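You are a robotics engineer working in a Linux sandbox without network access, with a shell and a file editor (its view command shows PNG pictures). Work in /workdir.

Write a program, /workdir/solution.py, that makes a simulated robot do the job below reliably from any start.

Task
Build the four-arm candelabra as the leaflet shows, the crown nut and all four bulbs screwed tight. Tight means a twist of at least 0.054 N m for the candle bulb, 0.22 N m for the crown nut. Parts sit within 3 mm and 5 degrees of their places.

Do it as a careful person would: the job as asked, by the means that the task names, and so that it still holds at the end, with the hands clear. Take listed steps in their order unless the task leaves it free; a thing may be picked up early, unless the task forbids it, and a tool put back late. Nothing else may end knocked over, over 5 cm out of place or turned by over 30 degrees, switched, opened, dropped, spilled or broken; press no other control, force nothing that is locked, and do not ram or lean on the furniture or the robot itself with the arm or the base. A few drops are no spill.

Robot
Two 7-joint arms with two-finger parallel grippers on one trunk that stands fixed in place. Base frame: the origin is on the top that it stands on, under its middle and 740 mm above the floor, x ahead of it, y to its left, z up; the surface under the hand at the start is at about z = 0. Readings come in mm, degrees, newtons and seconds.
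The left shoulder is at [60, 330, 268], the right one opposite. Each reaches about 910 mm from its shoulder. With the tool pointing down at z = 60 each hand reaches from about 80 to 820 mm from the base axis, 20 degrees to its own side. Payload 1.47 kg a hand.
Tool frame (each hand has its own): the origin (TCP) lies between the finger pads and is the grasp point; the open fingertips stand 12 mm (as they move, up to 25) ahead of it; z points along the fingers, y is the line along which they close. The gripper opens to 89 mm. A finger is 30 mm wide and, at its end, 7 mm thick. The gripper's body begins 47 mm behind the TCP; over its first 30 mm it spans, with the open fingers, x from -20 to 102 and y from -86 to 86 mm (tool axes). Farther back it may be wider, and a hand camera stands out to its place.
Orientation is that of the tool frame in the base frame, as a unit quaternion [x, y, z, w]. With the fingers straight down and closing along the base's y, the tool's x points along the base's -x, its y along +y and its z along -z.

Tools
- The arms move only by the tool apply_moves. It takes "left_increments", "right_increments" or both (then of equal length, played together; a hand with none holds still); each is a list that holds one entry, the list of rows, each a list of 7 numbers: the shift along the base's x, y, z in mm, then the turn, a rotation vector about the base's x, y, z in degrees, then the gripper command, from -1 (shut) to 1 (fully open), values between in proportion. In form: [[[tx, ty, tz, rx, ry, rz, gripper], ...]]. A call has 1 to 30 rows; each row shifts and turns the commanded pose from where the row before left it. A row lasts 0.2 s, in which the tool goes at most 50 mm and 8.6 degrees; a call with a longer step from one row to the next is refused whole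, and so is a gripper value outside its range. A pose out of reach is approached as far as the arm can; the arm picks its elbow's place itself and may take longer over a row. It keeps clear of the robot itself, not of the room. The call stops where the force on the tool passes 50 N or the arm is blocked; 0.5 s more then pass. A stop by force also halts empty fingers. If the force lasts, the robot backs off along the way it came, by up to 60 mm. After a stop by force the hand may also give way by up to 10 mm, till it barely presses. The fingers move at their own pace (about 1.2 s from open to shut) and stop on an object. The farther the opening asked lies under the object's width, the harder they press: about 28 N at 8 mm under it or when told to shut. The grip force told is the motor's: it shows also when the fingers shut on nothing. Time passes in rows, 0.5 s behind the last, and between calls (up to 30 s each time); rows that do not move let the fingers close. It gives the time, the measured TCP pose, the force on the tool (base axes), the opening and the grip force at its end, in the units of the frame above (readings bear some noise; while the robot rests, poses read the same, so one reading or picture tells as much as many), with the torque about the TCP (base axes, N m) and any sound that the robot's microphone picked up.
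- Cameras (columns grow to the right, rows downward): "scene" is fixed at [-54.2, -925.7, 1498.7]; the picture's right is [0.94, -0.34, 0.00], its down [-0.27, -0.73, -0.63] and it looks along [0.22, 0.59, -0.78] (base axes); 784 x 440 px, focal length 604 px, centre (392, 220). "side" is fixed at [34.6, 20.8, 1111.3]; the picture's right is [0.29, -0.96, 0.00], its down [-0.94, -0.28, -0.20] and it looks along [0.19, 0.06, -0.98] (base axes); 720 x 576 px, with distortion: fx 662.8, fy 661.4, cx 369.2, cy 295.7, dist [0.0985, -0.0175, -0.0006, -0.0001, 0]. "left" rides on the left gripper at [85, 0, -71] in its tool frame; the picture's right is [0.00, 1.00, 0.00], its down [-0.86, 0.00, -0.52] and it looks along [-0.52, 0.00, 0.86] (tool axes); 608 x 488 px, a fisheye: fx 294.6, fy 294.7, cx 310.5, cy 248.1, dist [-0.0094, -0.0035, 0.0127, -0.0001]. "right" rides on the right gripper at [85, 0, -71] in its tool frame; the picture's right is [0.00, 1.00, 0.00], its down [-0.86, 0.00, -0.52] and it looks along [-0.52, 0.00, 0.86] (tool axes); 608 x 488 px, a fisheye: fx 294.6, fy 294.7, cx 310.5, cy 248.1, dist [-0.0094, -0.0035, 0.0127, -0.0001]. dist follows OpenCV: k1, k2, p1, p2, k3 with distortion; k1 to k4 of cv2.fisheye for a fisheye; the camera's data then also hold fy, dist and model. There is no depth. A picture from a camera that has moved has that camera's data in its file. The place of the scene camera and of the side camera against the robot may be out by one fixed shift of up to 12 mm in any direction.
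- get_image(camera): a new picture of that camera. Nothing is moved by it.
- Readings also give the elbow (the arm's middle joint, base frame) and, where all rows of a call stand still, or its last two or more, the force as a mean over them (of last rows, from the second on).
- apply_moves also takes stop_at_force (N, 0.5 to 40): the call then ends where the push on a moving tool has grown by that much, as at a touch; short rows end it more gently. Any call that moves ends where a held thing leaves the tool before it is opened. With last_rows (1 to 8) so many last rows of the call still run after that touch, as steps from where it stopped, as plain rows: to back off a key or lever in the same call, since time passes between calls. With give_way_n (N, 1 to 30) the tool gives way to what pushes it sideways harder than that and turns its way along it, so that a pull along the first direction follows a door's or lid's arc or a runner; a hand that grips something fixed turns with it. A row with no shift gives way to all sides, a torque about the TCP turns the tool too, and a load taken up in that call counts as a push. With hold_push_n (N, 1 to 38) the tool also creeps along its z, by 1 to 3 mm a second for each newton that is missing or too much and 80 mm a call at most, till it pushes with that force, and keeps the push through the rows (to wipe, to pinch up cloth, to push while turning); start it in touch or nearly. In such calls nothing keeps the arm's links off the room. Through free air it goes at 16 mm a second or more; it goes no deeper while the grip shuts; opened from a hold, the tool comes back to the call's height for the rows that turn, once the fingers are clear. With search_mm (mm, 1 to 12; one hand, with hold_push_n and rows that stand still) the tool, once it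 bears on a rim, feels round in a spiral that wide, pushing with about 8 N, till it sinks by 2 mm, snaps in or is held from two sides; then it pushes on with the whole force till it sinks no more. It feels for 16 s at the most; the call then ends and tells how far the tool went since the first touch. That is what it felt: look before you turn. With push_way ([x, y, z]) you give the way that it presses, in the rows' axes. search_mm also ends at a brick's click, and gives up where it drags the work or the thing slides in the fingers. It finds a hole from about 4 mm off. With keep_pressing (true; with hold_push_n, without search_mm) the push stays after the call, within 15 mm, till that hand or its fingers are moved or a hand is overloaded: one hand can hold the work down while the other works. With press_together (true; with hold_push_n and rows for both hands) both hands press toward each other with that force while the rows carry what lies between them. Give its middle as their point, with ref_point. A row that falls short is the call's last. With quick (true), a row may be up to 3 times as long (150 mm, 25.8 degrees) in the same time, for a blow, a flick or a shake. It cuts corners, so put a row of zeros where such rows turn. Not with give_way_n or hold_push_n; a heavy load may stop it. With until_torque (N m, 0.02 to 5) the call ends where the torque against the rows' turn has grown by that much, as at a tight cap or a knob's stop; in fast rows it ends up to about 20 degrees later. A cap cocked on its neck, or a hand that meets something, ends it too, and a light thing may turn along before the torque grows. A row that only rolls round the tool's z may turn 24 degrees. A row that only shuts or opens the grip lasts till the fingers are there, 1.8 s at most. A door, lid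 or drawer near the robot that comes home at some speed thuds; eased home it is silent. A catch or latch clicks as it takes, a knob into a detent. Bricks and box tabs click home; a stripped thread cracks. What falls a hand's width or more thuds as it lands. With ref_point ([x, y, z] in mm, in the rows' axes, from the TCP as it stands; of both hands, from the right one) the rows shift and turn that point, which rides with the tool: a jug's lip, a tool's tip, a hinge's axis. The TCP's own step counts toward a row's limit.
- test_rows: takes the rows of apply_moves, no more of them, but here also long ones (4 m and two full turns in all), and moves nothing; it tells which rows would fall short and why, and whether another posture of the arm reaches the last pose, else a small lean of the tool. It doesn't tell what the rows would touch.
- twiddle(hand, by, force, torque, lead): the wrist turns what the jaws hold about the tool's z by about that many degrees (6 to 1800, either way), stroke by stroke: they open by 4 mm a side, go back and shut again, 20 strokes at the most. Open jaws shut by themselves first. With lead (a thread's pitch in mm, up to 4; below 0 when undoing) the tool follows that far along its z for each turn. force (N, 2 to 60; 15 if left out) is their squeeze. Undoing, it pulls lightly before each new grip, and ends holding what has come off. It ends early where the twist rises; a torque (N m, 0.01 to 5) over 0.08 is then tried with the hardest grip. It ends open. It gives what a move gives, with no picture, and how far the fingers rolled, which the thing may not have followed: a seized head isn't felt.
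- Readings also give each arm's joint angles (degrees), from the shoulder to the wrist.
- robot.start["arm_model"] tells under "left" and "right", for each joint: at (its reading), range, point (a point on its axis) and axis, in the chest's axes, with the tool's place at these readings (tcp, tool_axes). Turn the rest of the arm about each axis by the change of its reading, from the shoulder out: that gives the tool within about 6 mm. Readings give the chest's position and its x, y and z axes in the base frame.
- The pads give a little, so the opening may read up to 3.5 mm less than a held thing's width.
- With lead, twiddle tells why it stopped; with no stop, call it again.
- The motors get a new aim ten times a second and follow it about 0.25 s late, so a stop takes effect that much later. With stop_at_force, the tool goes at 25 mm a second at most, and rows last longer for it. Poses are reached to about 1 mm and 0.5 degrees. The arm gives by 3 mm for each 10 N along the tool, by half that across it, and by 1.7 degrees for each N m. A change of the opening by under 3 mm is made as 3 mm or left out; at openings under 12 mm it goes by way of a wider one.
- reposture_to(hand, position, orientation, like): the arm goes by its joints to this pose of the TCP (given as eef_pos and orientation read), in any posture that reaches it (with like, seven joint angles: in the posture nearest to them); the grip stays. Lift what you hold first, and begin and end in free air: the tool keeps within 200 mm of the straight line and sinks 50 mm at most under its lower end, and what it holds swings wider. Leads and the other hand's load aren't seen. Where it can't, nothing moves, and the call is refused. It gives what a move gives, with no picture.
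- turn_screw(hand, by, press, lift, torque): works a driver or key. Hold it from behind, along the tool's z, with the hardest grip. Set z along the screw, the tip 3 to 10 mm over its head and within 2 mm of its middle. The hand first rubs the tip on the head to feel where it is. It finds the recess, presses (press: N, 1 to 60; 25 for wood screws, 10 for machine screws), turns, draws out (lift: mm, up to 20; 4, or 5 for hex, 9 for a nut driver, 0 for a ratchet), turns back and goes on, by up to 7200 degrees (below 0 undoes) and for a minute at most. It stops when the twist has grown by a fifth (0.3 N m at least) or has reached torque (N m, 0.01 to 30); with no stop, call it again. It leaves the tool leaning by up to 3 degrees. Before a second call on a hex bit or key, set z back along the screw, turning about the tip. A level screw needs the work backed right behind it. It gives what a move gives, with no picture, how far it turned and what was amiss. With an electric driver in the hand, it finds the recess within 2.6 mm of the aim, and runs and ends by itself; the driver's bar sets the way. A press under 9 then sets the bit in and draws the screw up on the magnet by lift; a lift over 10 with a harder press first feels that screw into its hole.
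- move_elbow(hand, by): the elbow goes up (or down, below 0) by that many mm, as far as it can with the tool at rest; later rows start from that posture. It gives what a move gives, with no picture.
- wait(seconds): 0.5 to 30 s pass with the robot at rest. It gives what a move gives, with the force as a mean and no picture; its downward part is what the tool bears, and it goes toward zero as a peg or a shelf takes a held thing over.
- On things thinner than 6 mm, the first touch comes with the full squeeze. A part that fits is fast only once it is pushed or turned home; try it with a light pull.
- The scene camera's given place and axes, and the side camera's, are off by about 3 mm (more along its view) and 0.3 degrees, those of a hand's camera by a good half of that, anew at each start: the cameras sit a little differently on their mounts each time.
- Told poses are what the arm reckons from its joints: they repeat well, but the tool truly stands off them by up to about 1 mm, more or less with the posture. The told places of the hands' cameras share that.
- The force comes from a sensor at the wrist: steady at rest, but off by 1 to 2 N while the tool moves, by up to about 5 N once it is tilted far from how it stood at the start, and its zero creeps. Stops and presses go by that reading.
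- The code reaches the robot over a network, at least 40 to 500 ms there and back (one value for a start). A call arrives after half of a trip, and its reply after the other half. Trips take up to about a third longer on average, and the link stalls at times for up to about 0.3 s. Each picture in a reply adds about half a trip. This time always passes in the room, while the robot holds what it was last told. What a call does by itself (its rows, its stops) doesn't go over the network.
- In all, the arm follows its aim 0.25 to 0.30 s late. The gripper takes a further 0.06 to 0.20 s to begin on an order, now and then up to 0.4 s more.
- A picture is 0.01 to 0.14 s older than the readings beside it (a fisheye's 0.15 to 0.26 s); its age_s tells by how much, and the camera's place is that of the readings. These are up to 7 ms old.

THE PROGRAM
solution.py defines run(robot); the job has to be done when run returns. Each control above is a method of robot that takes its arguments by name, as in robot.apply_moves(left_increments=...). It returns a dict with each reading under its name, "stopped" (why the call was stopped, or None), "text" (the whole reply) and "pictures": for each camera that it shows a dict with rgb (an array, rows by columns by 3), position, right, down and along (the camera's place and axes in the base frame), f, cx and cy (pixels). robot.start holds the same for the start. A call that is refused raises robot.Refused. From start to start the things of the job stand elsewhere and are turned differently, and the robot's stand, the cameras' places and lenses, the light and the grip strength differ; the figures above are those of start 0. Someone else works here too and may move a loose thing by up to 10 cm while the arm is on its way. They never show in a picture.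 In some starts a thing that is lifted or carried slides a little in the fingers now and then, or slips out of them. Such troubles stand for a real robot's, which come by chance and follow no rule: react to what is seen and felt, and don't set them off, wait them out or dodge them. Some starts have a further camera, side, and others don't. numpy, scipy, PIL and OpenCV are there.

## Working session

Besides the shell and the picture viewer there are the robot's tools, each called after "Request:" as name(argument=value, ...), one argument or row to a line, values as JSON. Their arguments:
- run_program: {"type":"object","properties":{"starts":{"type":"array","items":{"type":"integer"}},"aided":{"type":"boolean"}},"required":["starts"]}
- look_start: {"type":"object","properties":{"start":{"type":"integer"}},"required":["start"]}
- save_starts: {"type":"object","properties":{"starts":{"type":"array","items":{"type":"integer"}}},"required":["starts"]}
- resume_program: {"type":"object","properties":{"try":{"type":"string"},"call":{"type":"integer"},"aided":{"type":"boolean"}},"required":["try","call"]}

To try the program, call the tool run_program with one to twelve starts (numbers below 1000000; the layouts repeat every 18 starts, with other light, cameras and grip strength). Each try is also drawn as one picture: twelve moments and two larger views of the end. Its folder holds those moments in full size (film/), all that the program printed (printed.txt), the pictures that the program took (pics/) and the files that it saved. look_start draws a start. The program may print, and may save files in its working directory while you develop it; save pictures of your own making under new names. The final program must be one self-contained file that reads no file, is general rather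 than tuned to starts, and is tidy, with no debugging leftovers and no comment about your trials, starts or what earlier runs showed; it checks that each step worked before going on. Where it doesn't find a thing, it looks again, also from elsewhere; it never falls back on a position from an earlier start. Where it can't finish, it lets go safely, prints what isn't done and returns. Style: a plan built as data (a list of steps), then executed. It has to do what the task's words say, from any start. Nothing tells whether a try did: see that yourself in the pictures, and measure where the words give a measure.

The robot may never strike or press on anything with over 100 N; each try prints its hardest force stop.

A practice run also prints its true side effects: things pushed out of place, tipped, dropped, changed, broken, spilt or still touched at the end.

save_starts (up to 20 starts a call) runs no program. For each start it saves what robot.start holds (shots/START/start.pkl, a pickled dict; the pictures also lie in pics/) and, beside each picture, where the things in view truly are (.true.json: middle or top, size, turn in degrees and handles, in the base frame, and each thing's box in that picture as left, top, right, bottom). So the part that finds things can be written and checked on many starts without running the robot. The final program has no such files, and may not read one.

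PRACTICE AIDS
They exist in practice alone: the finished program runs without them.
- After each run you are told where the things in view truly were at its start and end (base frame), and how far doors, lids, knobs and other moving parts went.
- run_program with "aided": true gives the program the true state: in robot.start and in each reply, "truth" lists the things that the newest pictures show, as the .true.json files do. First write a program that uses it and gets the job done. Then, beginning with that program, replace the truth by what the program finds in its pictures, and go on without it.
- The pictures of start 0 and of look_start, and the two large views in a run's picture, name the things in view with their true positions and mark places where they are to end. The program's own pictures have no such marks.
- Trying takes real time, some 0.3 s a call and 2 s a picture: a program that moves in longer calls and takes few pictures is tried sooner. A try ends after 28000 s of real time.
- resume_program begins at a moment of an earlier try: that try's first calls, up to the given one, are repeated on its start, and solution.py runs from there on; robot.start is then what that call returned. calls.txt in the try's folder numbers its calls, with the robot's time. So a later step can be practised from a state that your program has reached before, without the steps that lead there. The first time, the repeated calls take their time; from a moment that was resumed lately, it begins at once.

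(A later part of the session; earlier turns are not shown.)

```bash
cd /workdir; cat src/d_vision.py src/e_hand.py
```

```text
# ---------------------------------------------------------------- finding and measuring

def outline(view, things):
    """The edges of the things that the view shows, their colours, and which of them are contours."""
    edges = np.concatenate([carried(thing.shape.edges, thing.frame) for thing in things])
    colours = np.concatenate([thing.shape.edge_colours for thing in things])
    sight = unit(view.camera.p - edges[:, 0])
    facing = np.einsum("nfc,nc->nf", edges[:, 2:], sight) > 0
    contour = facing[:, 0] != facing[:, 1]
    crease = facing.all(1) & (np.sum(edges[:, 2] * edges[:, 3], 1) < 0.72)
    shown = np.flatnonzero(contour | crease)
    shown = shown[view.labels_at(view.pixels(edges[shown, 0])) != HIDDEN]
    starts = edges[shown, 0] + 0.4 * (edges[shown, 2] + edges[shown, 3])
    rays = starts[:, None] + sight[shown, None] * np.geomspace(1.5, 110, 36)[:, None]
    blocked = np.zeros(rays.shape[:2], bool)
    for thing in things:
        points = thing.frame.inverse()(rays)
        near = ((points > thing.shape.skin.min(0) - 1) & (points < thing.shape.skin.max(0) + 1)).all(2)
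        for solid in thing.shape.solids:
            blocked[near] |= solid.contains(points[near])
    shown = shown[~blocked.any(1)]
    return edges[shown], colours[shown], contour[shown]


def sightings(view, edges, colours, contour, reach):
    """Seeks each edge across itself, within reach pixels: where it is, its normal and a weight."""
    at = view.pixels(edges[:, 0])
    along = unit(view.pixels(edges[:, 0] + 0.1 * edges[:, 1]) - at)
    normal = along[:, ::-1] * [1, -1]
    outward = view.pixels(edges[:, 0] + 0.1 * (edges[:, 2] + edges[:, 3])) - at
    normal *= np.where(np.sum(normal * outward, 1, keepdims=True) < 0, -1, 1)
    steps = np.arange(-reach - 2.5, reach + 2.6, 0.5)
    across = at[:, None] + normal[:, None] * steps[:, None]
    image = view.rgb.astype(np.float32)
    profile = sum(sampled(image, across + k * along[:, None]) for k in (-1, 0, 1)) / 3
    fall = length(profile[:, 2:-6] + profile[:, 3:-5] - profile[:, 5:-3] - profile[:, 6:-2]) / 3
    labels = view.labels_at(across)
    own = labels & colours[:, None] > 0
    inner, outer = own[:, :-8] | own[:, 2:-6], own[:, 8:]
    trust = np.where(contour[:, None], inner * (1 - 0.6 * outer), 0.4 * (inner | outer))
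    trust = (trust * (labels[:, :-8] != HIDDEN) * (labels[:, 8:] != HIDDEN))[:, 1:-1]
    before, peak, after, steps = fall[:, :-2], fall[:, 1:-1], fall[:, 2:], steps[5:-5]
    score = np.sqrt(peak) * (peak >= before) * (peak >= after) * (peak > 7) * trust * (1 - 0.5 * (steps / reach) ** 2)
    best = np.arange(len(at)), score.argmax(1)
    shift = steps[best[1]] + 0.25 * (after - before)[best] / np.maximum((2 * peak - before - after)[best], 1e-3)
    weight = (score[best] > 0) * np.minimum(1, peak[best] / 25) * np.maximum(trust[best], 0.6)
    return at + normal * np.clip(shift, -reach - 1, reach + 1)[:, None], normal, weight


def solve(errors, weights, x, spread, scale):
    """Robust least squares, with x held toward zero by its spread."""
    free = np.flatnonzero(spread)
    for _ in range(3):
        error = errors(x)
        slopes = np.stack([(errors(x + step) - error) / 0.01 for step in 0.01 * np.eye(len(x))[free]], 1)
        pull = slopes.T * weights / (1 + (error / scale) ** 2) / (3 * scale) ** 2
        hold = 1 / np.square(spread[free])
        x = x.copy()
        x[free] -= np.linalg.solve(pull @ slopes + np.diag(hold), pull @ error + x[free] * hold)
    return x


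def fit(views, things, pivot, spread, reaches=(6, 4, 2, 2), within=np.inf):
    """Moves the things as one body till their edges fall on those in the views.

    spread tells how far they may shift along and turn about the pivot's axes; only edges within
    that distance of the pivot count.
    Gives the motion and the share of the contour that was found.
    """
    def motion(x):
        return pivot.moved(x) @ pivot.inverse()

    def errors(x):
        move = motion(x)
        return np.concatenate([np.sum((view.pixels(move(points)) - at) * normal, 1)
                               for view, points, at, normal, _, _ in seen])

    x = np.zeros(6)
    for reach in reaches:
        seen = []
        for view in views:
            edges, colours, contour = outline(view, [Thing(t.shape, motion(x) @ t.frame) for t in things])
            near = length(edges[:, 0] - pivot.p) < within
            if near.any():
                seen.append((view, motion(x).inverse()(edges[near, 0]),
                             *sightings(view, edges[near], colours[near], contour[near], reach), contour[near]))
        if not seen:
            return ORIGIN, 0
        weights, contour = (np.concatenate([entry[k] for entry in seen]) for k in (4, 5))
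        x = solve(errors, weights, x, np.array(spread, float), max(0.45, reach / 4))
    return motion(x), np.sum(contour & (weights > 0) & (abs(errors(x)) < 1.3)) / (contour.sum() + 8)


def probes(shape, rest):
    """Points on a shape that rests so, with their colours, and points beside it; all from its middle."""
    random = np.random.default_rng(0)
    skin = rest(shape.skin) - rest(shape.middle) * [1, 1, 0]
    margin = 6 if shape.solids else 12
    chosen, aside = random.choice(len(skin), 20000), margin * way(random.uniform(0, 360, 20000))
    rim = np.flatnonzero(cKDTree(skin[:, :2]).query((skin[chosen] + aside)[:, :2])[0] > 0.85 * margin)[:32]
    anywhere = chosen[:16 if shape.solids else 0]
    return (np.vstack([skin[anywhere], skin[chosen[rim]] - 0.45 * aside[rim]]),
            shape.colours[np.r_[anywhere, chosen[rim]]], skin[chosen[rim]] + aside[rim])


def share(views, points, colours, unseen=0.4):
    """For each point, the share of the views that show it in that colour."""
    hits = seen = 0
    for view in views:
        labels = view.labels_at(view.pixels(points))
        hits, seen = hits + (labels & colours > 0), seen + (labels != HIDDEN)
    return np.where(seen, hits / np.maximum(seen, 1), unseen)


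def guesses(views, shape, rest, spots, allowed, count):
    """The likeliest frames of a shape that rests so on one of the spots, a grid of table points."""
    inside, colours, beside = probes(shape, rest)
    there = share(views, spots + np.median(inside[:, 2]) * UP, shape.colour) > 0.4
    spots = spots[ndimage.binary_dilation(there, iterations=4) & allowed]
    round_one = shape in (NUT, CUP, SLEEVE, BULB, STAND) and abs(rest.axis[2]) > 0.99
    step = 360 if round_one else np.clip(300 / length(inside[:, :2]).max(), 3, 15)
    found = []
    for yaw in np.arange(0, 360, step):
        on, off = inside @ spin(yaw).T, beside @ spin(yaw).T
        likely = spots[share(views, spots[:, None] + on[:6], colours[:6]).mean(1) > 0.45]
        scores = (share(views, likely[:, None] + on, colours).mean(1)
                  - (share(views, likely[:, None] + off, shape.colour) ** 2).mean(1))
        found += [(scores[k], likely[k], yaw) for k in np.flatnonzero(scores > 0.2)]
    best = []
    for score, spot, yaw in sorted(found, key=lambda entry: -entry[0]):
        if len(best) < count and all(length(spot - other) > 22 for other, _ in best):
            best.append((spot, standing(spot, yaw) @ standing(-rest(shape.middle) * [1, 1, 0]) @ rest))
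            best[-1][1].score = score  #DEV
    return [frame for _, frame in best]


def finger_edges():
    """The sharp edges of the open fingers that a hand's own camera sees."""
    lines = [([16.5, 51.1, -3.9], [16.5, 51.1, 7.1], [0, 1, 0]), ([16.5, 47.1, 9.1], [16.5, 49.8, 9.1], [0, 0, 1]),
             ([-10, 44.4, 10.5], [10, 44.4, 10.5], [0, 0, 1]), ([-14.1, 44.4, -19.5], [-14.1, 44.4, 5.5], [0, -1, 0])]
    edges = np.array([[point, unit(np.subtract(b, a)), outward, outward]
                      for a, b, outward in lines for point in np.linspace(a, b, 10)])
    return np.concatenate([edges, edges * [1, -1, 1]])


def calibrate(views, mount, stand):
    """Corrects a camera's mount, and the stand's frame, by the fingers and the stand in that camera's views."""
    bare = [copy.copy(view) for view in views]
    for view in bare:
        view.labels = colour_labels(view.rgb)
    fingers = finger_edges()

    def errors(x):
        mount[:] = x[:6]
        return np.concatenate([np.sum((view.pixels((holder or stand.moved(x[6:]))(points)) - at) * normal, 1)
                               for view, holder, points, at, normal, _ in seen])

    x = np.zeros(12)
    for reach in (10, 10, 6, 3, 2, 2):
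        seen, frame = [], stand.moved(x[6:])
        for view, own in zip(views, bare):
            edges, colours, contour = outline(view, [Thing(STAND, frame)])
            seen.append((view, None, frame.inverse()(edges[:, 0]), *sightings(view, edges, colours, contour, reach)))
            seen.append((view, view.tool, fingers[:, 0], *sightings(
                own, carried(fingers, view.tool), np.full(len(fingers), DARK), np.ones(len(fingers), bool), reach)))
        weights = np.concatenate([entry[-1] for entry in seen])
        x = solve(errors, weights, x, np.array([2, 2, 2, 0.3, 0.3, 0.3, 5, 5, 1, 0, 0, 5]), max(0.45, reach / 4))
        found = np.mean((weights > 0) & (abs(errors(x)) < 1.3))
    return stand.moved(x[6:]), found


def socket_yaw(views, stand):
    """The turn of the stand, within a quarter turn about its present one, at which its sockets look darkest."""
    yaws, light = stand.yaw + np.arange(-45, 45), 0
    for view in views:
        hub = stand.moved([0, 0, HUB_TOP, 0, 0, 0])
        hub = fit([view], [Thing(STAND, stand)], hub, [4, 4, 0, 0, 0, 0], (10, 6, 3))[0] @ hub
        points = hub.p + (SOCKET_AT * way(yaws[:, None] + [0, 90, 180, 270]))[:, :, None] + 2.5 * way(np.arange(6) * 60)
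        pixels = view.pixels(points.reshape(len(yaws), -1, 3))
        if (view.labels_at(pixels) != HIDDEN).all():
            light = light + np.log(sampled(view.rgb[..., 1], pixels) + 5.0).mean(1)
    return yaws[np.argmin(ndimage.uniform_filter1d(light + 0.0 * yaws, 15, mode="wrap"))]


# ---------------------------------------------------------------- hands

STILL = np.zeros(6)
WRIST_BACK, WRIST_ASIDE, ARM_LENGTH = 247, 76, 630
MID_WIND = 165
GIVE = np.array([0.15, 0.15, 0.3])
PADS = standing([0, 0, 12])


class Failed(Exception):
    """A try at a step did not work."""


class Held(Thing):
    """A part in the tool's frame. It is doubted from when it seems to have moved till it is measured anew."""

    def __init__(self, shape, frame, grip):
        super().__init__(shape, frame)
        self.grip, self.width, self.support, self.doubted, self.home = grip, grip.width, 0.5, False, None


class Hand:
    """One arm with its gripper and camera.

    aim is the pose last commanded, and refuge the point in free air from which the hand went in among the things.
    """

    def __init__(self, robot, side):
        self.robot, self.side = robot, side
        self.sign = 1 if side == "left" else -1
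        self.shoulder = np.array(robot.start["chest position"]) + [60, 330 * self.sign, 0]
        self.mount, self.offsets, self.held, self.refuge, self.parked = np.zeros(6), [], None, None, False
        self.call("wait", seconds=0.5)
        self.aim, self.opening = self.measured(), min(OPEN, self.width)

    def call(self, control, **arguments):
        try:
            self.reply = getattr(self.robot, control)(**arguments)
        except self.robot.Refused as refusal:
            raise Failed(f"the {self.side} arm refused: {refusal}")
        trace(self, control, arguments)  #DEV

    def read(self, name):
        return np.array(self.reply[f"{self.side}_{name}"], float)

    @property
    def width(self):
        return float(self.read("width"))

    @property
    def body(self):
        """Points on the gripper and on what it holds, in the tool's frame."""
        return np.vstack([gripper_skin(round(self.width))] + ([self.held.skin] if self.held else []))

    def heading(self, point):
        return bearing(point[:3] - self.shoulder)

    def wind(self, pose):
        """How far the last joint is wound up in the pose: from about -15 to 345 degrees."""
        return self.sign * (pose[3] - self.heading(pose))

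    def unwound(self, pose):
        """How much of a full clockwise stroke of the last joint the pose has used up."""
        return abs(self.wind(pose) - MID_WIND - 135 * self.sign)

    def posed(self, point, wind, lean=0):
        return pose_of(point, self.heading(point) + self.sign * wind, (0, lean))

    def pose_for(self, frame, wind=MID_WIND):
        return pose_near(frame, self.heading(frame.p) + self.sign * wind)

    def around(self, radius, heading, z):
        """A point by its distance from the arm's column and its angle toward the arm's own side."""
        return self.shoulder * [1, 1, 0] + radius * way(self.sign * heading) + z * UP

    def measured(self):
        frame = Frame(Rotation.from_quat(self.read("orientation")).as_matrix(), self.read("eef_pos"))
        return self.pose_for(frame, self.read("joint angles")[6] + 170)

    def wrist(self, pose):
        """Where the end of the forearm is in the pose."""
        frame = frame_of(pose)
        return frame(WRIST_ASIDE * unit(frame.inverse()(self.shoulder) * [1, 1, 0]) - WRIST_BACK * UP)

    def stretch(self, pose):
        return length(self.wrist(pose) - self.shoulder)

    def strain(self, pose):
        """A cost for poses near the arm's limits or near the other arm's column; endless beyond them."""
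        wrist, far = backed(pose, WRIST_BACK), self.stretch(pose)
        near = length(wrist[:2] - self.shoulder[:2])
        rival = min(length(point[:2] - self.shoulder[:2] * [1, -1]) for point in (pose, wrist))
        if near < 205 or far > ARM_LENGTH or rival < 215:
            return np.inf
        return (max(0, 240 - near) + max(0, far - 590) + max(0, 290 - rival)
                + max(0, abs(self.wind(pose) - MID_WIND) - 145)) / 20

    def way_over(self, start, goal, z):
        """Poses on an arc round the column from above the start to above the goal, at that height and in reach."""
        ends = np.array([[length((pose[:3] - self.shoulder)[:2]), self.heading(pose), self.wind(pose), *pose[4:]]
                         for pose in (start, goal)])
        count = 2 + int(max(abs(ends[1] - ends[0])[:3] / [150, 15, 45]))
        for radius, heading, wind, *lean in np.linspace(*ends, count):
            pose = pose_of(self.around(radius, self.sign * heading, z), heading + self.sign * wind, lean)
            nearest = min(radius, (backed(pose, WRIST_BACK)[:3] - self.shoulder) @ way(heading))
            yield shifted(pose, way(heading) * (max(0, 235 - nearest) - 1.2 * max(0, self.stretch(pose) - 615)))

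    def rows(self, goals, step, degrees):
        """Rows from the aim through the goals, rounded as the robot rounds them."""
        rows, at = [], frame_of(self.aim)
        for pose in between([self.aim, *goals], step, degrees):
            row = np.round(np.r_[pose[:3] - at.p, turn_of(axes_of(pose) @ at.R.T)], 1)
            at = Frame(turn(row[3:]) @ at.R, at.p + row[:3])
            rows.append(row)
        return rows

    def increments(self, rows):
        return {f"{self.side}_increments": [[[*map(float, row), 2 * self.opening / OPEN - 1] for row in rows]]}

    def shortfall(self, goals):
        """Why the arm could not go through the goals; empty if it can."""
        try:
            text = self.robot.test_rows(**self.increments(self.rows(goals, 400, 90)))["text"]
        except self.robot.Refused as refusal:
            say("   REFUSED", refusal)  #DEV
            return str(refusal)
        "fall short" in text and say("   unreachable", self.side, goals[-1], text[:300].replace("\n", " "))  #DEV
        return text if "fall short" in text else ""

    def raise_elbow(self):
        """Undoes the roll of the upper arm that long moves bring about."""
        for _ in range(3):
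            if abs(self.read("joint angles")[2]) > 18:
                self.call("move_elbow", hand=self.side, by=200)

    def move(self, *goals, step=40, degrees=8, rest=0, **options):
        """Moves through the goals and tells whether it arrived."""
        rows = self.rows(goals, step, degrees) + [STILL] * rest
        self.parked = False
        for first in range(0, len(rows), 30):
            self.call("apply_moves", **self.increments(rows[first:first + 30]), **options)
            if self.reply["stopped"]:
                break
        goal, now = goals[-1], self.measured()
        arrived = not self.reply["stopped"] and length(now[:3] - goal[:3]) < 6 and length(now[3:] - goal[3:]) < 3
        if arrived and "hold_push_n" not in options:
            self.aim = goal + 0.3 * (now - goal)
        else:
            self.aim = shifted(now, -GIVE * self.read("wrist_force"))
        if self.held and (abs(self.width - self.held.width) > 3 or "left the tool" in str(self.reply["stopped"])):
            self.grip(0)
            self.held.width, self.held.doubted = self.width, True
            if self.width < 5:
                name, self.held = self.held.shape.name, None
                raise Failed(f"the {name} slipped out of the fingers")
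        return arrived

    def go(self, *goals, **options):
        if not self.move(*goals, **options):
            raise Failed(f"the {self.side} hand was held up")

    def grip(self, opening):
        self.opening = min(opening, OPEN)
        self.call("apply_moves", **self.increments([STILL]))

    def work(self, control, **arguments):
        """Runs one of the robot's own routines and takes over from where that leaves the hand."""
        self.call(control, hand=self.side, **arguments)
        self.aim = self.measured()
        self.opening = self.opening if self.held else min(OPEN, self.width)

    def carries(self):
        """Where the held thing is."""
        return frame_of(self.measured()) @ self.held.frame

    def view(self):
        picture = self.robot.get_image(camera=self.side)["pictures"][self.side]
        view = View(picture, self.mount, self.width)
        self.offsets.append(view.tool.p - self.read("eef_pos"))
        view.tool.p -= np.median(self.offsets, axis=0)
        keep(self, view, picture)  #DEV
        return view

    def look(self):
        """A view of what lies beyond the hand; a held part is gauged in it and then blotted out."""
        view = self.view()
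        if self.held:
            self.gauge(view)
            for solid in self.held.shape.solids:
                view.cover((view.tool @ self.held.frame)(solid.edges[::5, 0]))
        return view

    def gauge(self, view):
        """Checks by the hand's own camera how the held part lies between the fingers."""
        thing, pads = Thing(self.held.shape, view.tool @ self.held.frame), view.tool @ PADS
        steady, kept = fit([view], [thing], pads, [1.5, 0.4, 0, 0, 0, 0], (4, 3, 2))
        motion, found = fit([view], [thing], pads, [2, 0.4, 3, 0.3, 5, 0], (10, 6, 4, 2, 2))
        change = pads.inverse() @ motion @ pads  #DEV
        say("   GAUGE", view.tag, thing.shape.name, kept, (pads.inverse() @ steady @ pads).p, found, change.p, turn_of(change.R))  #DEV
        if kept < 0.7 * self.held.support or found > kept + 0.15 or length(steady(pads.p) - pads.p) > 1.6:
            self.held.doubted = True
        else:
            self.held.frame = view.tool.inverse() @ steady @ thing.frame

    def remeasure(self, aside):
        """Measures how the held part has slid or swung, from a view of its side and then from the own camera."""
        held, own, starts = self.held, self.view(), []
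        aside.cover_gripper(own.tool, self.width)
        pads = own.tool @ PADS
        for angle, slide in itertools.product(range(-48, 49, 12), (0, 8)):
            frame = pads.moved([0, 0, slide, 0, angle, 0]) @ PADS.inverse() @ held.frame
            motion, found = fit([aside], [Thing(held.shape, frame)], pads, [6, 0, 6, 0, 10, 0], (12, 8, 4, 2, 2))
            starts.append((found - abs(angle) / 1000, motion @ frame))
        found, frame = max(starts, key=lambda start: start[0])
        change = pads.inverse() @ frame @ held.frame.inverse() @ PADS  #DEV
        say("   ASIDE", aside.tag, found, change.p, turn_of(change.R))  #DEV
        if found < 0.4:
            raise Failed(f"the {held.shape.name} was not made out between the fingers")
        motion, held.support = fit([own], [Thing(held.shape, frame)], pads, [1.5, 0.5, 1, 0.3, 0.5, 0.3], (5, 3, 2, 2))
        change = pads.inverse() @ motion @ frame @ held.frame.inverse() @ PADS  #DEV
        say("   OWN", own.tag, held.support, change.p, turn_of(change.R))  #DEV
        held.frame, held.doubted = own.tool.inverse() @ motion @ frame, False
```

```bash
cd /workdir; cat src/f_cell.py src/g_plan.py
```

```text
# ---------------------------------------------------------------- the table and what is on it

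# A grip: the point of the part that the pads bear on, the part's width there, the least height of the fingers
# on it, the tool's yaws against it, and the push (N) that seats a part held so.
Grip = namedtuple("Grip", "point width floor yaws push", defaults=((0,), 4))
# entry and thread are a part's heights over its seat where it meets the rim and where its thread takes.
Handling = namedtuple("Handling", "count grips seat entry thread pitch twist", defaults=(0, 0, 0))
HANDLING = {
    ARM: Handling(4, [Grip((8.7, 0, 11.3), 14, 1.3, (0, 180), 7), Grip((HOLDER_AT, 0, 48), 18, 23, (90, 270))],
                  (SOCKET_AT, 0, HUB_TOP), 21),
    NUT: Handling(1, [Grip((0, 0, 16.5), 28, 6.5)], (0, 0, 97), 13, 9.3, 1.25, 0.35),
    CUP: Handling(4, [Grip((0, 0, 9), 48, 3)], (SOCKET_AT + HOLDER_AT, 0, 104), 42),
    SLEEVE: Handling(4, [Grip((0, 0, 28), 25, 13)], (SOCKET_AT + HOLDER_AT, 0, 108), 38),
    BULB: Handling(4, [Grip((0, 0, 44), 35, 20)], (SOCKET_AT + HOLDER_AT, 0, 130), 16, 7.3, 2.8, 0.1)}


RESTS = {ARM: Frame(turn([0, 2, 0]), 36 * UP), NUT: ORIGIN, CUP: ORIGIN, SLEEVE: ORIGIN, BULB: standing(8 * UP)}
ROBOT = np.vstack([[x, y, z] + radius * way(np.arange(0, 360, 8))
                   for x, y, radius, top in [(60, 330, 62, 330), (60, -330, 62, 330), (0, 0, 48, 600)]
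                   for z in range(0, top, 8)])
SURE = 0.48


class Cell:
    """What is known of the table and the things on it.

    fitted tells how high each part stands over its seat; doubts are places where a part was not as it had seemed.
    """

    def __init__(self, start):
        self.furniture, self.loose, self.stand, self.fitted, self.doubts = {}, [], None, {}, []
        spots = grid(np.arange(-500, 1200, 6.0), np.arange(-1000, 1200, 6.0), [0])[:, :, 0]
        views = [View(start["pictures"][camera]) for camera in ("scene", "left", "right")]
        top = ndimage.binary_opening(share(views, spots, TABLE, 0) > 0, np.ones((5, 5)))
        patches = ndimage.label(top)[0]
        points = spots[patches == 1 + np.argmax(np.bincount(patches[top] - 1))]
        self.table = standing([0, 0, 0], min(np.arange(-75, 75, 0.5), key=lambda yaw: np.ptp(points @ way(yaw))))
        points = self.table.inverse()(points)
        self.far, self.ends = points[:, 0].max(), (points[:, 1].min(), points[:, 1].max())
        self.near = points[:, 0].min()

    def on_table(self, points):
        x, y, _ = np.moveaxis(self.table.inverse()(points), -1, 0)
        return (x > self.near) & (x < self.far) & (y > self.ends[0]) & (y < self.ends[1])

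    def seat(self, shape, place):
        return self.stand @ standing(spin(90 * place) @ HANDLING[shape].seat, 90 * place)

    def part(self, shape, place):
        return Thing(shape, standing(self.fitted[shape, place] * UP) @ self.seat(shape, place))

    def candelabra(self):
        return [Thing(STAND, self.stand)] + [self.part(*key) for key in self.fitted] if self.stand else []

    def things(self):
        return [*self.furniture.values(), *self.candelabra(), *self.loose]

    def free_places(self, shape):
        return [place for place in range(HANDLING[shape].count) if (shape, place) not in self.fitted]

    def missing(self, shape):
        return len(self.free_places(shape)) - sum(thing.shape is shape for thing in self.loose)

    def spots(self, step):
        """A grid of points at the table's height, and which of them are on it."""
        spots = grid(np.arange(-200, 1000.0, step), np.arange(-900, 900.0, step), [0])[:, :, 0]
        return spots, self.on_table(spots)

    def find_furniture(self, views):
        taken = []
        for shape, step in ((LEAFLET, 10), (ARM_RACK, 7), (BULB_RACK, 7)):
            spots, allowed = self.spots(step)
            for thing in taken:
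                allowed &= length((spots - thing.middle)[..., :2]) > 130
            for frame in guesses(views, shape, ORIGIN, spots, allowed, 1):
                self.furniture[shape] = Thing(shape, frame)
                taken.append(self.furniture[shape])

    def find_stand(self, views):
        """Finds the stand; once it has parts on it, they tell its turn."""
        if self.fitted and self.track(views):
            return True
        for frame in guesses(views, STAND, ORIGIN, *self.spots(5), 3):
            motion, found = fit(views, [Thing(STAND, frame)], frame, [5, 5, 0, 0, 0, 0], (8, 5, 3, 2))
            if found > 0.35:
                self.stand = standing(motion(frame.p), self.stand.yaw if self.stand else 0)
                if self.fitted:
                    points = self.stand.inverse()(np.vstack([self.part(*key).skin for key in self.fitted]))
                    colours = np.concatenate([shape.colours for shape, _ in self.fitted])
                    self.stand = max((standing(self.stand.p, yaw) for yaw in range(0, 360, 2)),
                                     key=lambda stand: share(views, stand(points[::5]), colours[::5]).mean())
                return not self.fitted or self.track(views)
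        return False

    def measure(self, views, thing):
        """Fits a loose thing to the views and gives the share of its contour that was found."""
        tilting = 0 if abs(thing.frame.axis[2]) > 0.999 and thing.shape not in (ARM, BULB) else 1.5
        pivot = standing(thing.frame.p)
        motion, found = fit(views, [thing], pivot, [4, 4, 0, tilting, tilting, 4], (7, 4, 2, 2))
        if found > SURE:
            thing.frame = motion @ thing.frame
        return found

    def search(self, views, shape):
        """Adds the missing parts of a kind that stand upright on the table or in a rack to the loose ones."""
        spots, allowed = self.spots(4)
        low = np.vstack([ROBOT] + [thing.skin for thing in self.things() if thing.shape in (LEAFLET, STAND)])
        taken = cKDTree(low[(low[:, 2] < 60)][:, :2])
        allowed[allowed] = taken.query(spots[allowed][:, :2], distance_upper_bound=9)[0] > 8
        things = [Thing(shape, frame) for frame in guesses(views, shape, RESTS[shape], spots, allowed, 9)]
        for found, thing in sorted([(self.measure(views, t), t) for t in things], key=lambda entry: -entry[0]):
            others = self.doubts + [other.middle for other in self.loose]
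            if found > SURE and self.missing(shape) and all(length(thing.middle - point) > 22 for point in others):
                self.loose.append(thing)

    def doubt(self, thing):
        self.loose.remove(thing)
        self.doubts.append(thing.middle)

    def track(self, views):
        """Follows the candelabra through small shifts and tells whether it is still there."""
        motion, found = fit(views, self.candelabra(), self.stand, [3, 3, 0, 0, 0, 1], (8, 5, 3, 2))
        say("   TRACK", found, (self.stand.inverse() @ motion @ self.stand).p, motion.yaw)  #DEV
        if found > 0.4:
            self.stand = motion @ self.stand
        return found > 0.4

    def sight(self, views, shape, place):
        """The frame of a seat as the views show the candelabra close round it."""
        seat, things = self.seat(shape, place), self.candelabra()
        rim = standing(seat.p + HANDLING[shape].entry * UP)
        motion, found = fit(views, things, rim, [2, 2, 0, 0, 0, 0], (6, 3, 2), 58)
        say("   SIGHT", found, motion(rim.p) - rim.p)  #DEV
        if found < 0.3:
            raise Failed(f"the place for the {shape.name} was not seen")
        return motion @ seat

    def obstacles(self, without=None, more=ROBOT[:0]):
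        points = np.vstack([ROBOT, more] + [thing.skin for thing in self.things() if thing is not without])
        return cKDTree(points, balanced_tree=False, compact_nodes=False)

    def clearance(self, obstacles, body, poses, enough=25):
        """The least room between the body and anything else in these poses, up to what is enough.

        A wall is taken to stand behind the table, with fittings that jut out higher up.
        """
        for pose in poses:
            frame = frame_of(pose)
            wrist = self.table.inverse()(frame(-WRIST_BACK * UP))
            points = frame(body)
            enough = min(enough, frame(WRIST)[:, 2].min(), self.far + 20 - (points @ self.table.R[:, 0]).max(),
                         self.far - 30 - wrist[0] - 0.8 * max(0, wrist[2] - 480))
            if enough < 2:
                break
            enough = min(enough, obstacles.query(points, distance_upper_bound=enough)[0].min())
        return enough


# ---------------------------------------------------------------- choosing grasps, places and ways

HIGH, HOVER, NEAR, SPARE = 330, 110, 60, 20
LEANS, STEEPEST = (0, 15, 25, 35, 45, 55, -15, -25, -35, -45, -70), 58
LAID = {ARM: [(88, 0, 0), (-88, 0, 0)], BULB: [(0, 80, 0), (0, -80, 0)]}
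DETOUR = 60


def spins(shape):
    """The turns about its own axis that leave a part looking the same."""
    return [0] if shape is ARM else range(0, 360, 15)


def likenesses(thing):
    """The frames that fit a part equally well; for a round part that is not upright, those whose y is level."""
    level = bearing(thing.frame.R[2])
    yaws = spins(thing.shape) if thing.shape is ARM or abs(thing.frame.axis[2]) > 0.98 else (level, level + 180)
    ends = [ORIGIN, Frame(DOWN, 2 * SLEEVE.middle * UP)] if thing.shape is SLEEVE else [ORIGIN]
    return [thing.frame @ standing([0, 0, 0], yaw) @ end for yaw in yaws for end in ends]


def holds(thing):
    """The ways to hold a part where it is: as a held part, and the tool's frame for it."""
    ground = thing.skin[:, 2].min() + 1.5
    for grip, frame in itertools.product(HANDLING[thing.shape].grips, likenesses(thing)):
        tip = fingertip(grip.width)
        corners = grid([-16, 16], np.array([-0.5, 0.5]) * (grip.width + SPARE + 15), [tip]).reshape(-1, 3)
        for yaw, lean in itertools.product(grip.yaws, LEANS):
            R = axes_of(pose_of([0, 0, 0], yaw, (0, lean)))
            if tilt(-frame.R @ R[:, 2]) < STEEPEST:
                hold = Frame(R, grip.point - R @ [-11 * frame.R[2] @ R[:, 0], 0, tip - 10])
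                hold.p[2] += max(0, grip.floor - hold(corners)[:, 2].min())
                tool = frame @ hold
                tool.p[2] += max(0, ground - tool(corners)[:, 2].min())
                yield Held(thing.shape, tool.inverse() @ frame, grip), tool


def lift_for(frame):
    return 28 if frame.p[2] > 4 else 8


def outlook(pose, entry):
    """From where the camera sees the seat past the part that is to be set there with this pose."""
    return shifted(pose, (entry + 52) * UP + (60 + min(0, pose[5])) * way(pose[3]))


def risen(pose):
    return [pose, shifted(pose, max(0, 280 - pose[2]) * UP)]


def varied(options, count=30):
    """The first so many options whose poses, their last entries, are not close to that of an earlier one."""
    poses = []
    for cost, option in options:
        if all(length(option[-1] - pose) > 20 for pose in poses):
            poses.append(option[-1])
            yield cost, option
        if len(poses) == count:
            return


class Planner:
    """Rates poses by the strain on the arm and by the room round the gripper."""

    def __init__(self, cell):
        self.cell, self.misses = cell, []

    def risk(self, obstacles, body, poses, enough=18, least=5):
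        room = self.cell.clearance(obstacles, body, [poses[0], *between(poses, 18, 12)], enough)
        return (enough - room) / 4 if room > least else np.inf

    def effort(self, hand, *poses):
        """The strain in these poses, and a cost for leaning and for going again where a try has failed."""
        lean = length(poses[0][4:])
        again = sum(other is hand and length(poses[0] - pose) < 50 for other, pose in self.misses)
        return max(map(hand.strain, poses)) + lean / 10 + 3 * again if lean < STEEPEST else np.inf

    def route(self, hand, other, goal):
        """The poses to go through to above the goal, at the lowest clear height; none if there is no clear way."""
        obstacles, body = self.cell.obstacles(more=frame_of(other.aim)(other.body)), hand.body
        lowest = max(hand.aim[2], goal[2])
        options = [((z - lowest) / 60, list(hand.way_over(hand.aim, goal, z)))
                   for z in np.arange(lowest, max(lowest, HIGH) + 20, 20)]

        def surcharge(over):
            return self.risk(obstacles, body, over, 25) + self.risk(obstacles, body, [over[-1], goal], 12)

        return next(([over[0], *over, over[-1]] for _, over in cheapest_first(options, surcharge)), None)

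    def placements(self, hand, held):
        """The ways to set a held part on a free seat, best first: the place, the part's turn and the pose."""
        handling, obstacles = HANDLING[held.shape], self.cell.obstacles()
        fingers = gripper_skin(held.grip.width + SPARE)
        options = []
        for place, yaw in itertools.product(self.cell.free_places(held.shape), spins(held.shape)):
            pose = hand.pose_for(self.cell.seat(held.shape, place) @ standing([0, 0, 0], yaw) @ held.frame.inverse())
            cost = self.effort(hand, pose, outlook(pose, handling.entry), backed(pose, NEAR))
            options.append((cost + bool(handling.pitch) * hand.unwound(pose) / 60, (place, yaw, pose)))

        def surcharge(option):
            low, high = shifted(option[2], 7 * UP), shifted(option[2], (handling.entry + 22) * UP)
            return max(self.risk(obstacles, fingers, [backed(low, NEAR), low, high], least=3),
                       self.risk(obstacles, np.vstack([fingers, held.skin]),
                                 [high, *risen(outlook(option[2], handling.entry))]))

        return cheapest_first(options, surcharge)

    def grasps(self, hands, things):
        """The ways to take one of the things, best first: hand, thing, hold and pose.

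        Things near the stand go first, as it grows over them, and holds that reach no seat come last, as a detour.
        """
        obstacles, placing, options = functools.cache(self.cell.obstacles), {}, []
        for hand, thing in itertools.product(hands, things):
            haste = min(length((thing.middle - self.cell.stand.p)[:2]), 260) / 10 + 0.5 * hand.parked
            for held, tool in holds(thing):
                pose = hand.pose_for(tool)
                cost = self.effort(hand, pose, backed(pose, HOVER)) + hand.stretch(pose) / 1000 + haste
                options.append((cost + 8 * HANDLING[thing.shape].grips.index(held.grip), (hand, thing, held, pose)))

        def surcharge(option):
            hand, thing, held, pose = option
            fingers = gripper_skin(held.grip.width + SPARE)
            low, lifted = shifted(pose, 7 * UP), shifted(pose, lift_for(thing.frame) * UP)
            risk = self.risk(obstacles(thing), fingers, [low, backed(low, HOVER)])
            if risk == np.inf or obstacles(thing).query(hand.wrist(pose))[0] < 60:
                return np.inf
            risk = max(risk, self.risk(obstacles(thing), np.vstack([fingers, held.skin]),
                                       [backed(lifted, 15), *risen(backed(lifted, HOVER))], 12))
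            key = hand, *np.round(turn_of(held.frame.R) / 5), *np.round(held.frame.p / 3)
            if key not in placing:
                placing[key] = next(self.placements(hand, held), [DETOUR])[0]
            return risk + placing[key]

        return cheapest_first(options, surcharge)

    def regrasps(self, hands, thing):
        """The hands that can screw a part in from straight above, best first, with the pose to begin in."""
        obstacles, (held, tool) = self.cell.obstacles(), next(holds(thing))
        poses = [hand.posed(tool.p, MID_WIND + 135 * hand.sign) for hand in hands]
        options = [(self.effort(hand, pose, backed(pose, NEAR)), (hand, pose)) for hand, pose in zip(hands, poses)]
        return cheapest_first(options, lambda option: self.risk(
            obstacles, gripper_skin(held.grip.width + SPARE),
            [shifted(option[1], 7 * UP), option[1] + [0, 0, 7, 360, 0, 0]]))

    def asides(self, hand, other):
        """The poses that set the held part down on free ground, as near to rest as the hand can lean; best first."""
        held, obstacles, (spots, allowed) = hand.held, self.cell.obstacles(), self.cell.spots(40)
        spots = spots[allowed & (length(spots - self.cell.stand.p) > 220) & self.cell.on_table(spots - [80, 0, 0])]
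        options = []
        for spot in spots[obstacles.query(spots + 10 * UP)[0] > 70]:
            shared = min(10, other.strain(other.posed(spot + 30 * UP, MID_WIND)))
            for yaw, rotation in itertools.product(range(0, 360, 45), LAID.get(held.shape, [(0, 0, 0)])):
                ideal = hand.pose_for(Frame(spin(yaw) @ turn(rotation), spot) @ held.frame.inverse())
                pose = np.r_[ideal[:4], np.clip(ideal[4:], (-15, -25), (15, 55))]
                pose = shifted(pose, spot - frame_of(pose)(held.middle))
                pose[2] -= frame_of(pose)(hand.body)[:, 2].min()
                cost = self.effort(hand, pose, backed(pose, HOVER)) + length(pose[4:] - ideal[4:]) / 2 + shared
                options.append((cost, (pose,)))
        return cheapest_first(options, lambda option: self.risk(
            obstacles, hand.body, [option[0], *risen(backed(option[0], HOVER))], 40, 15))
```

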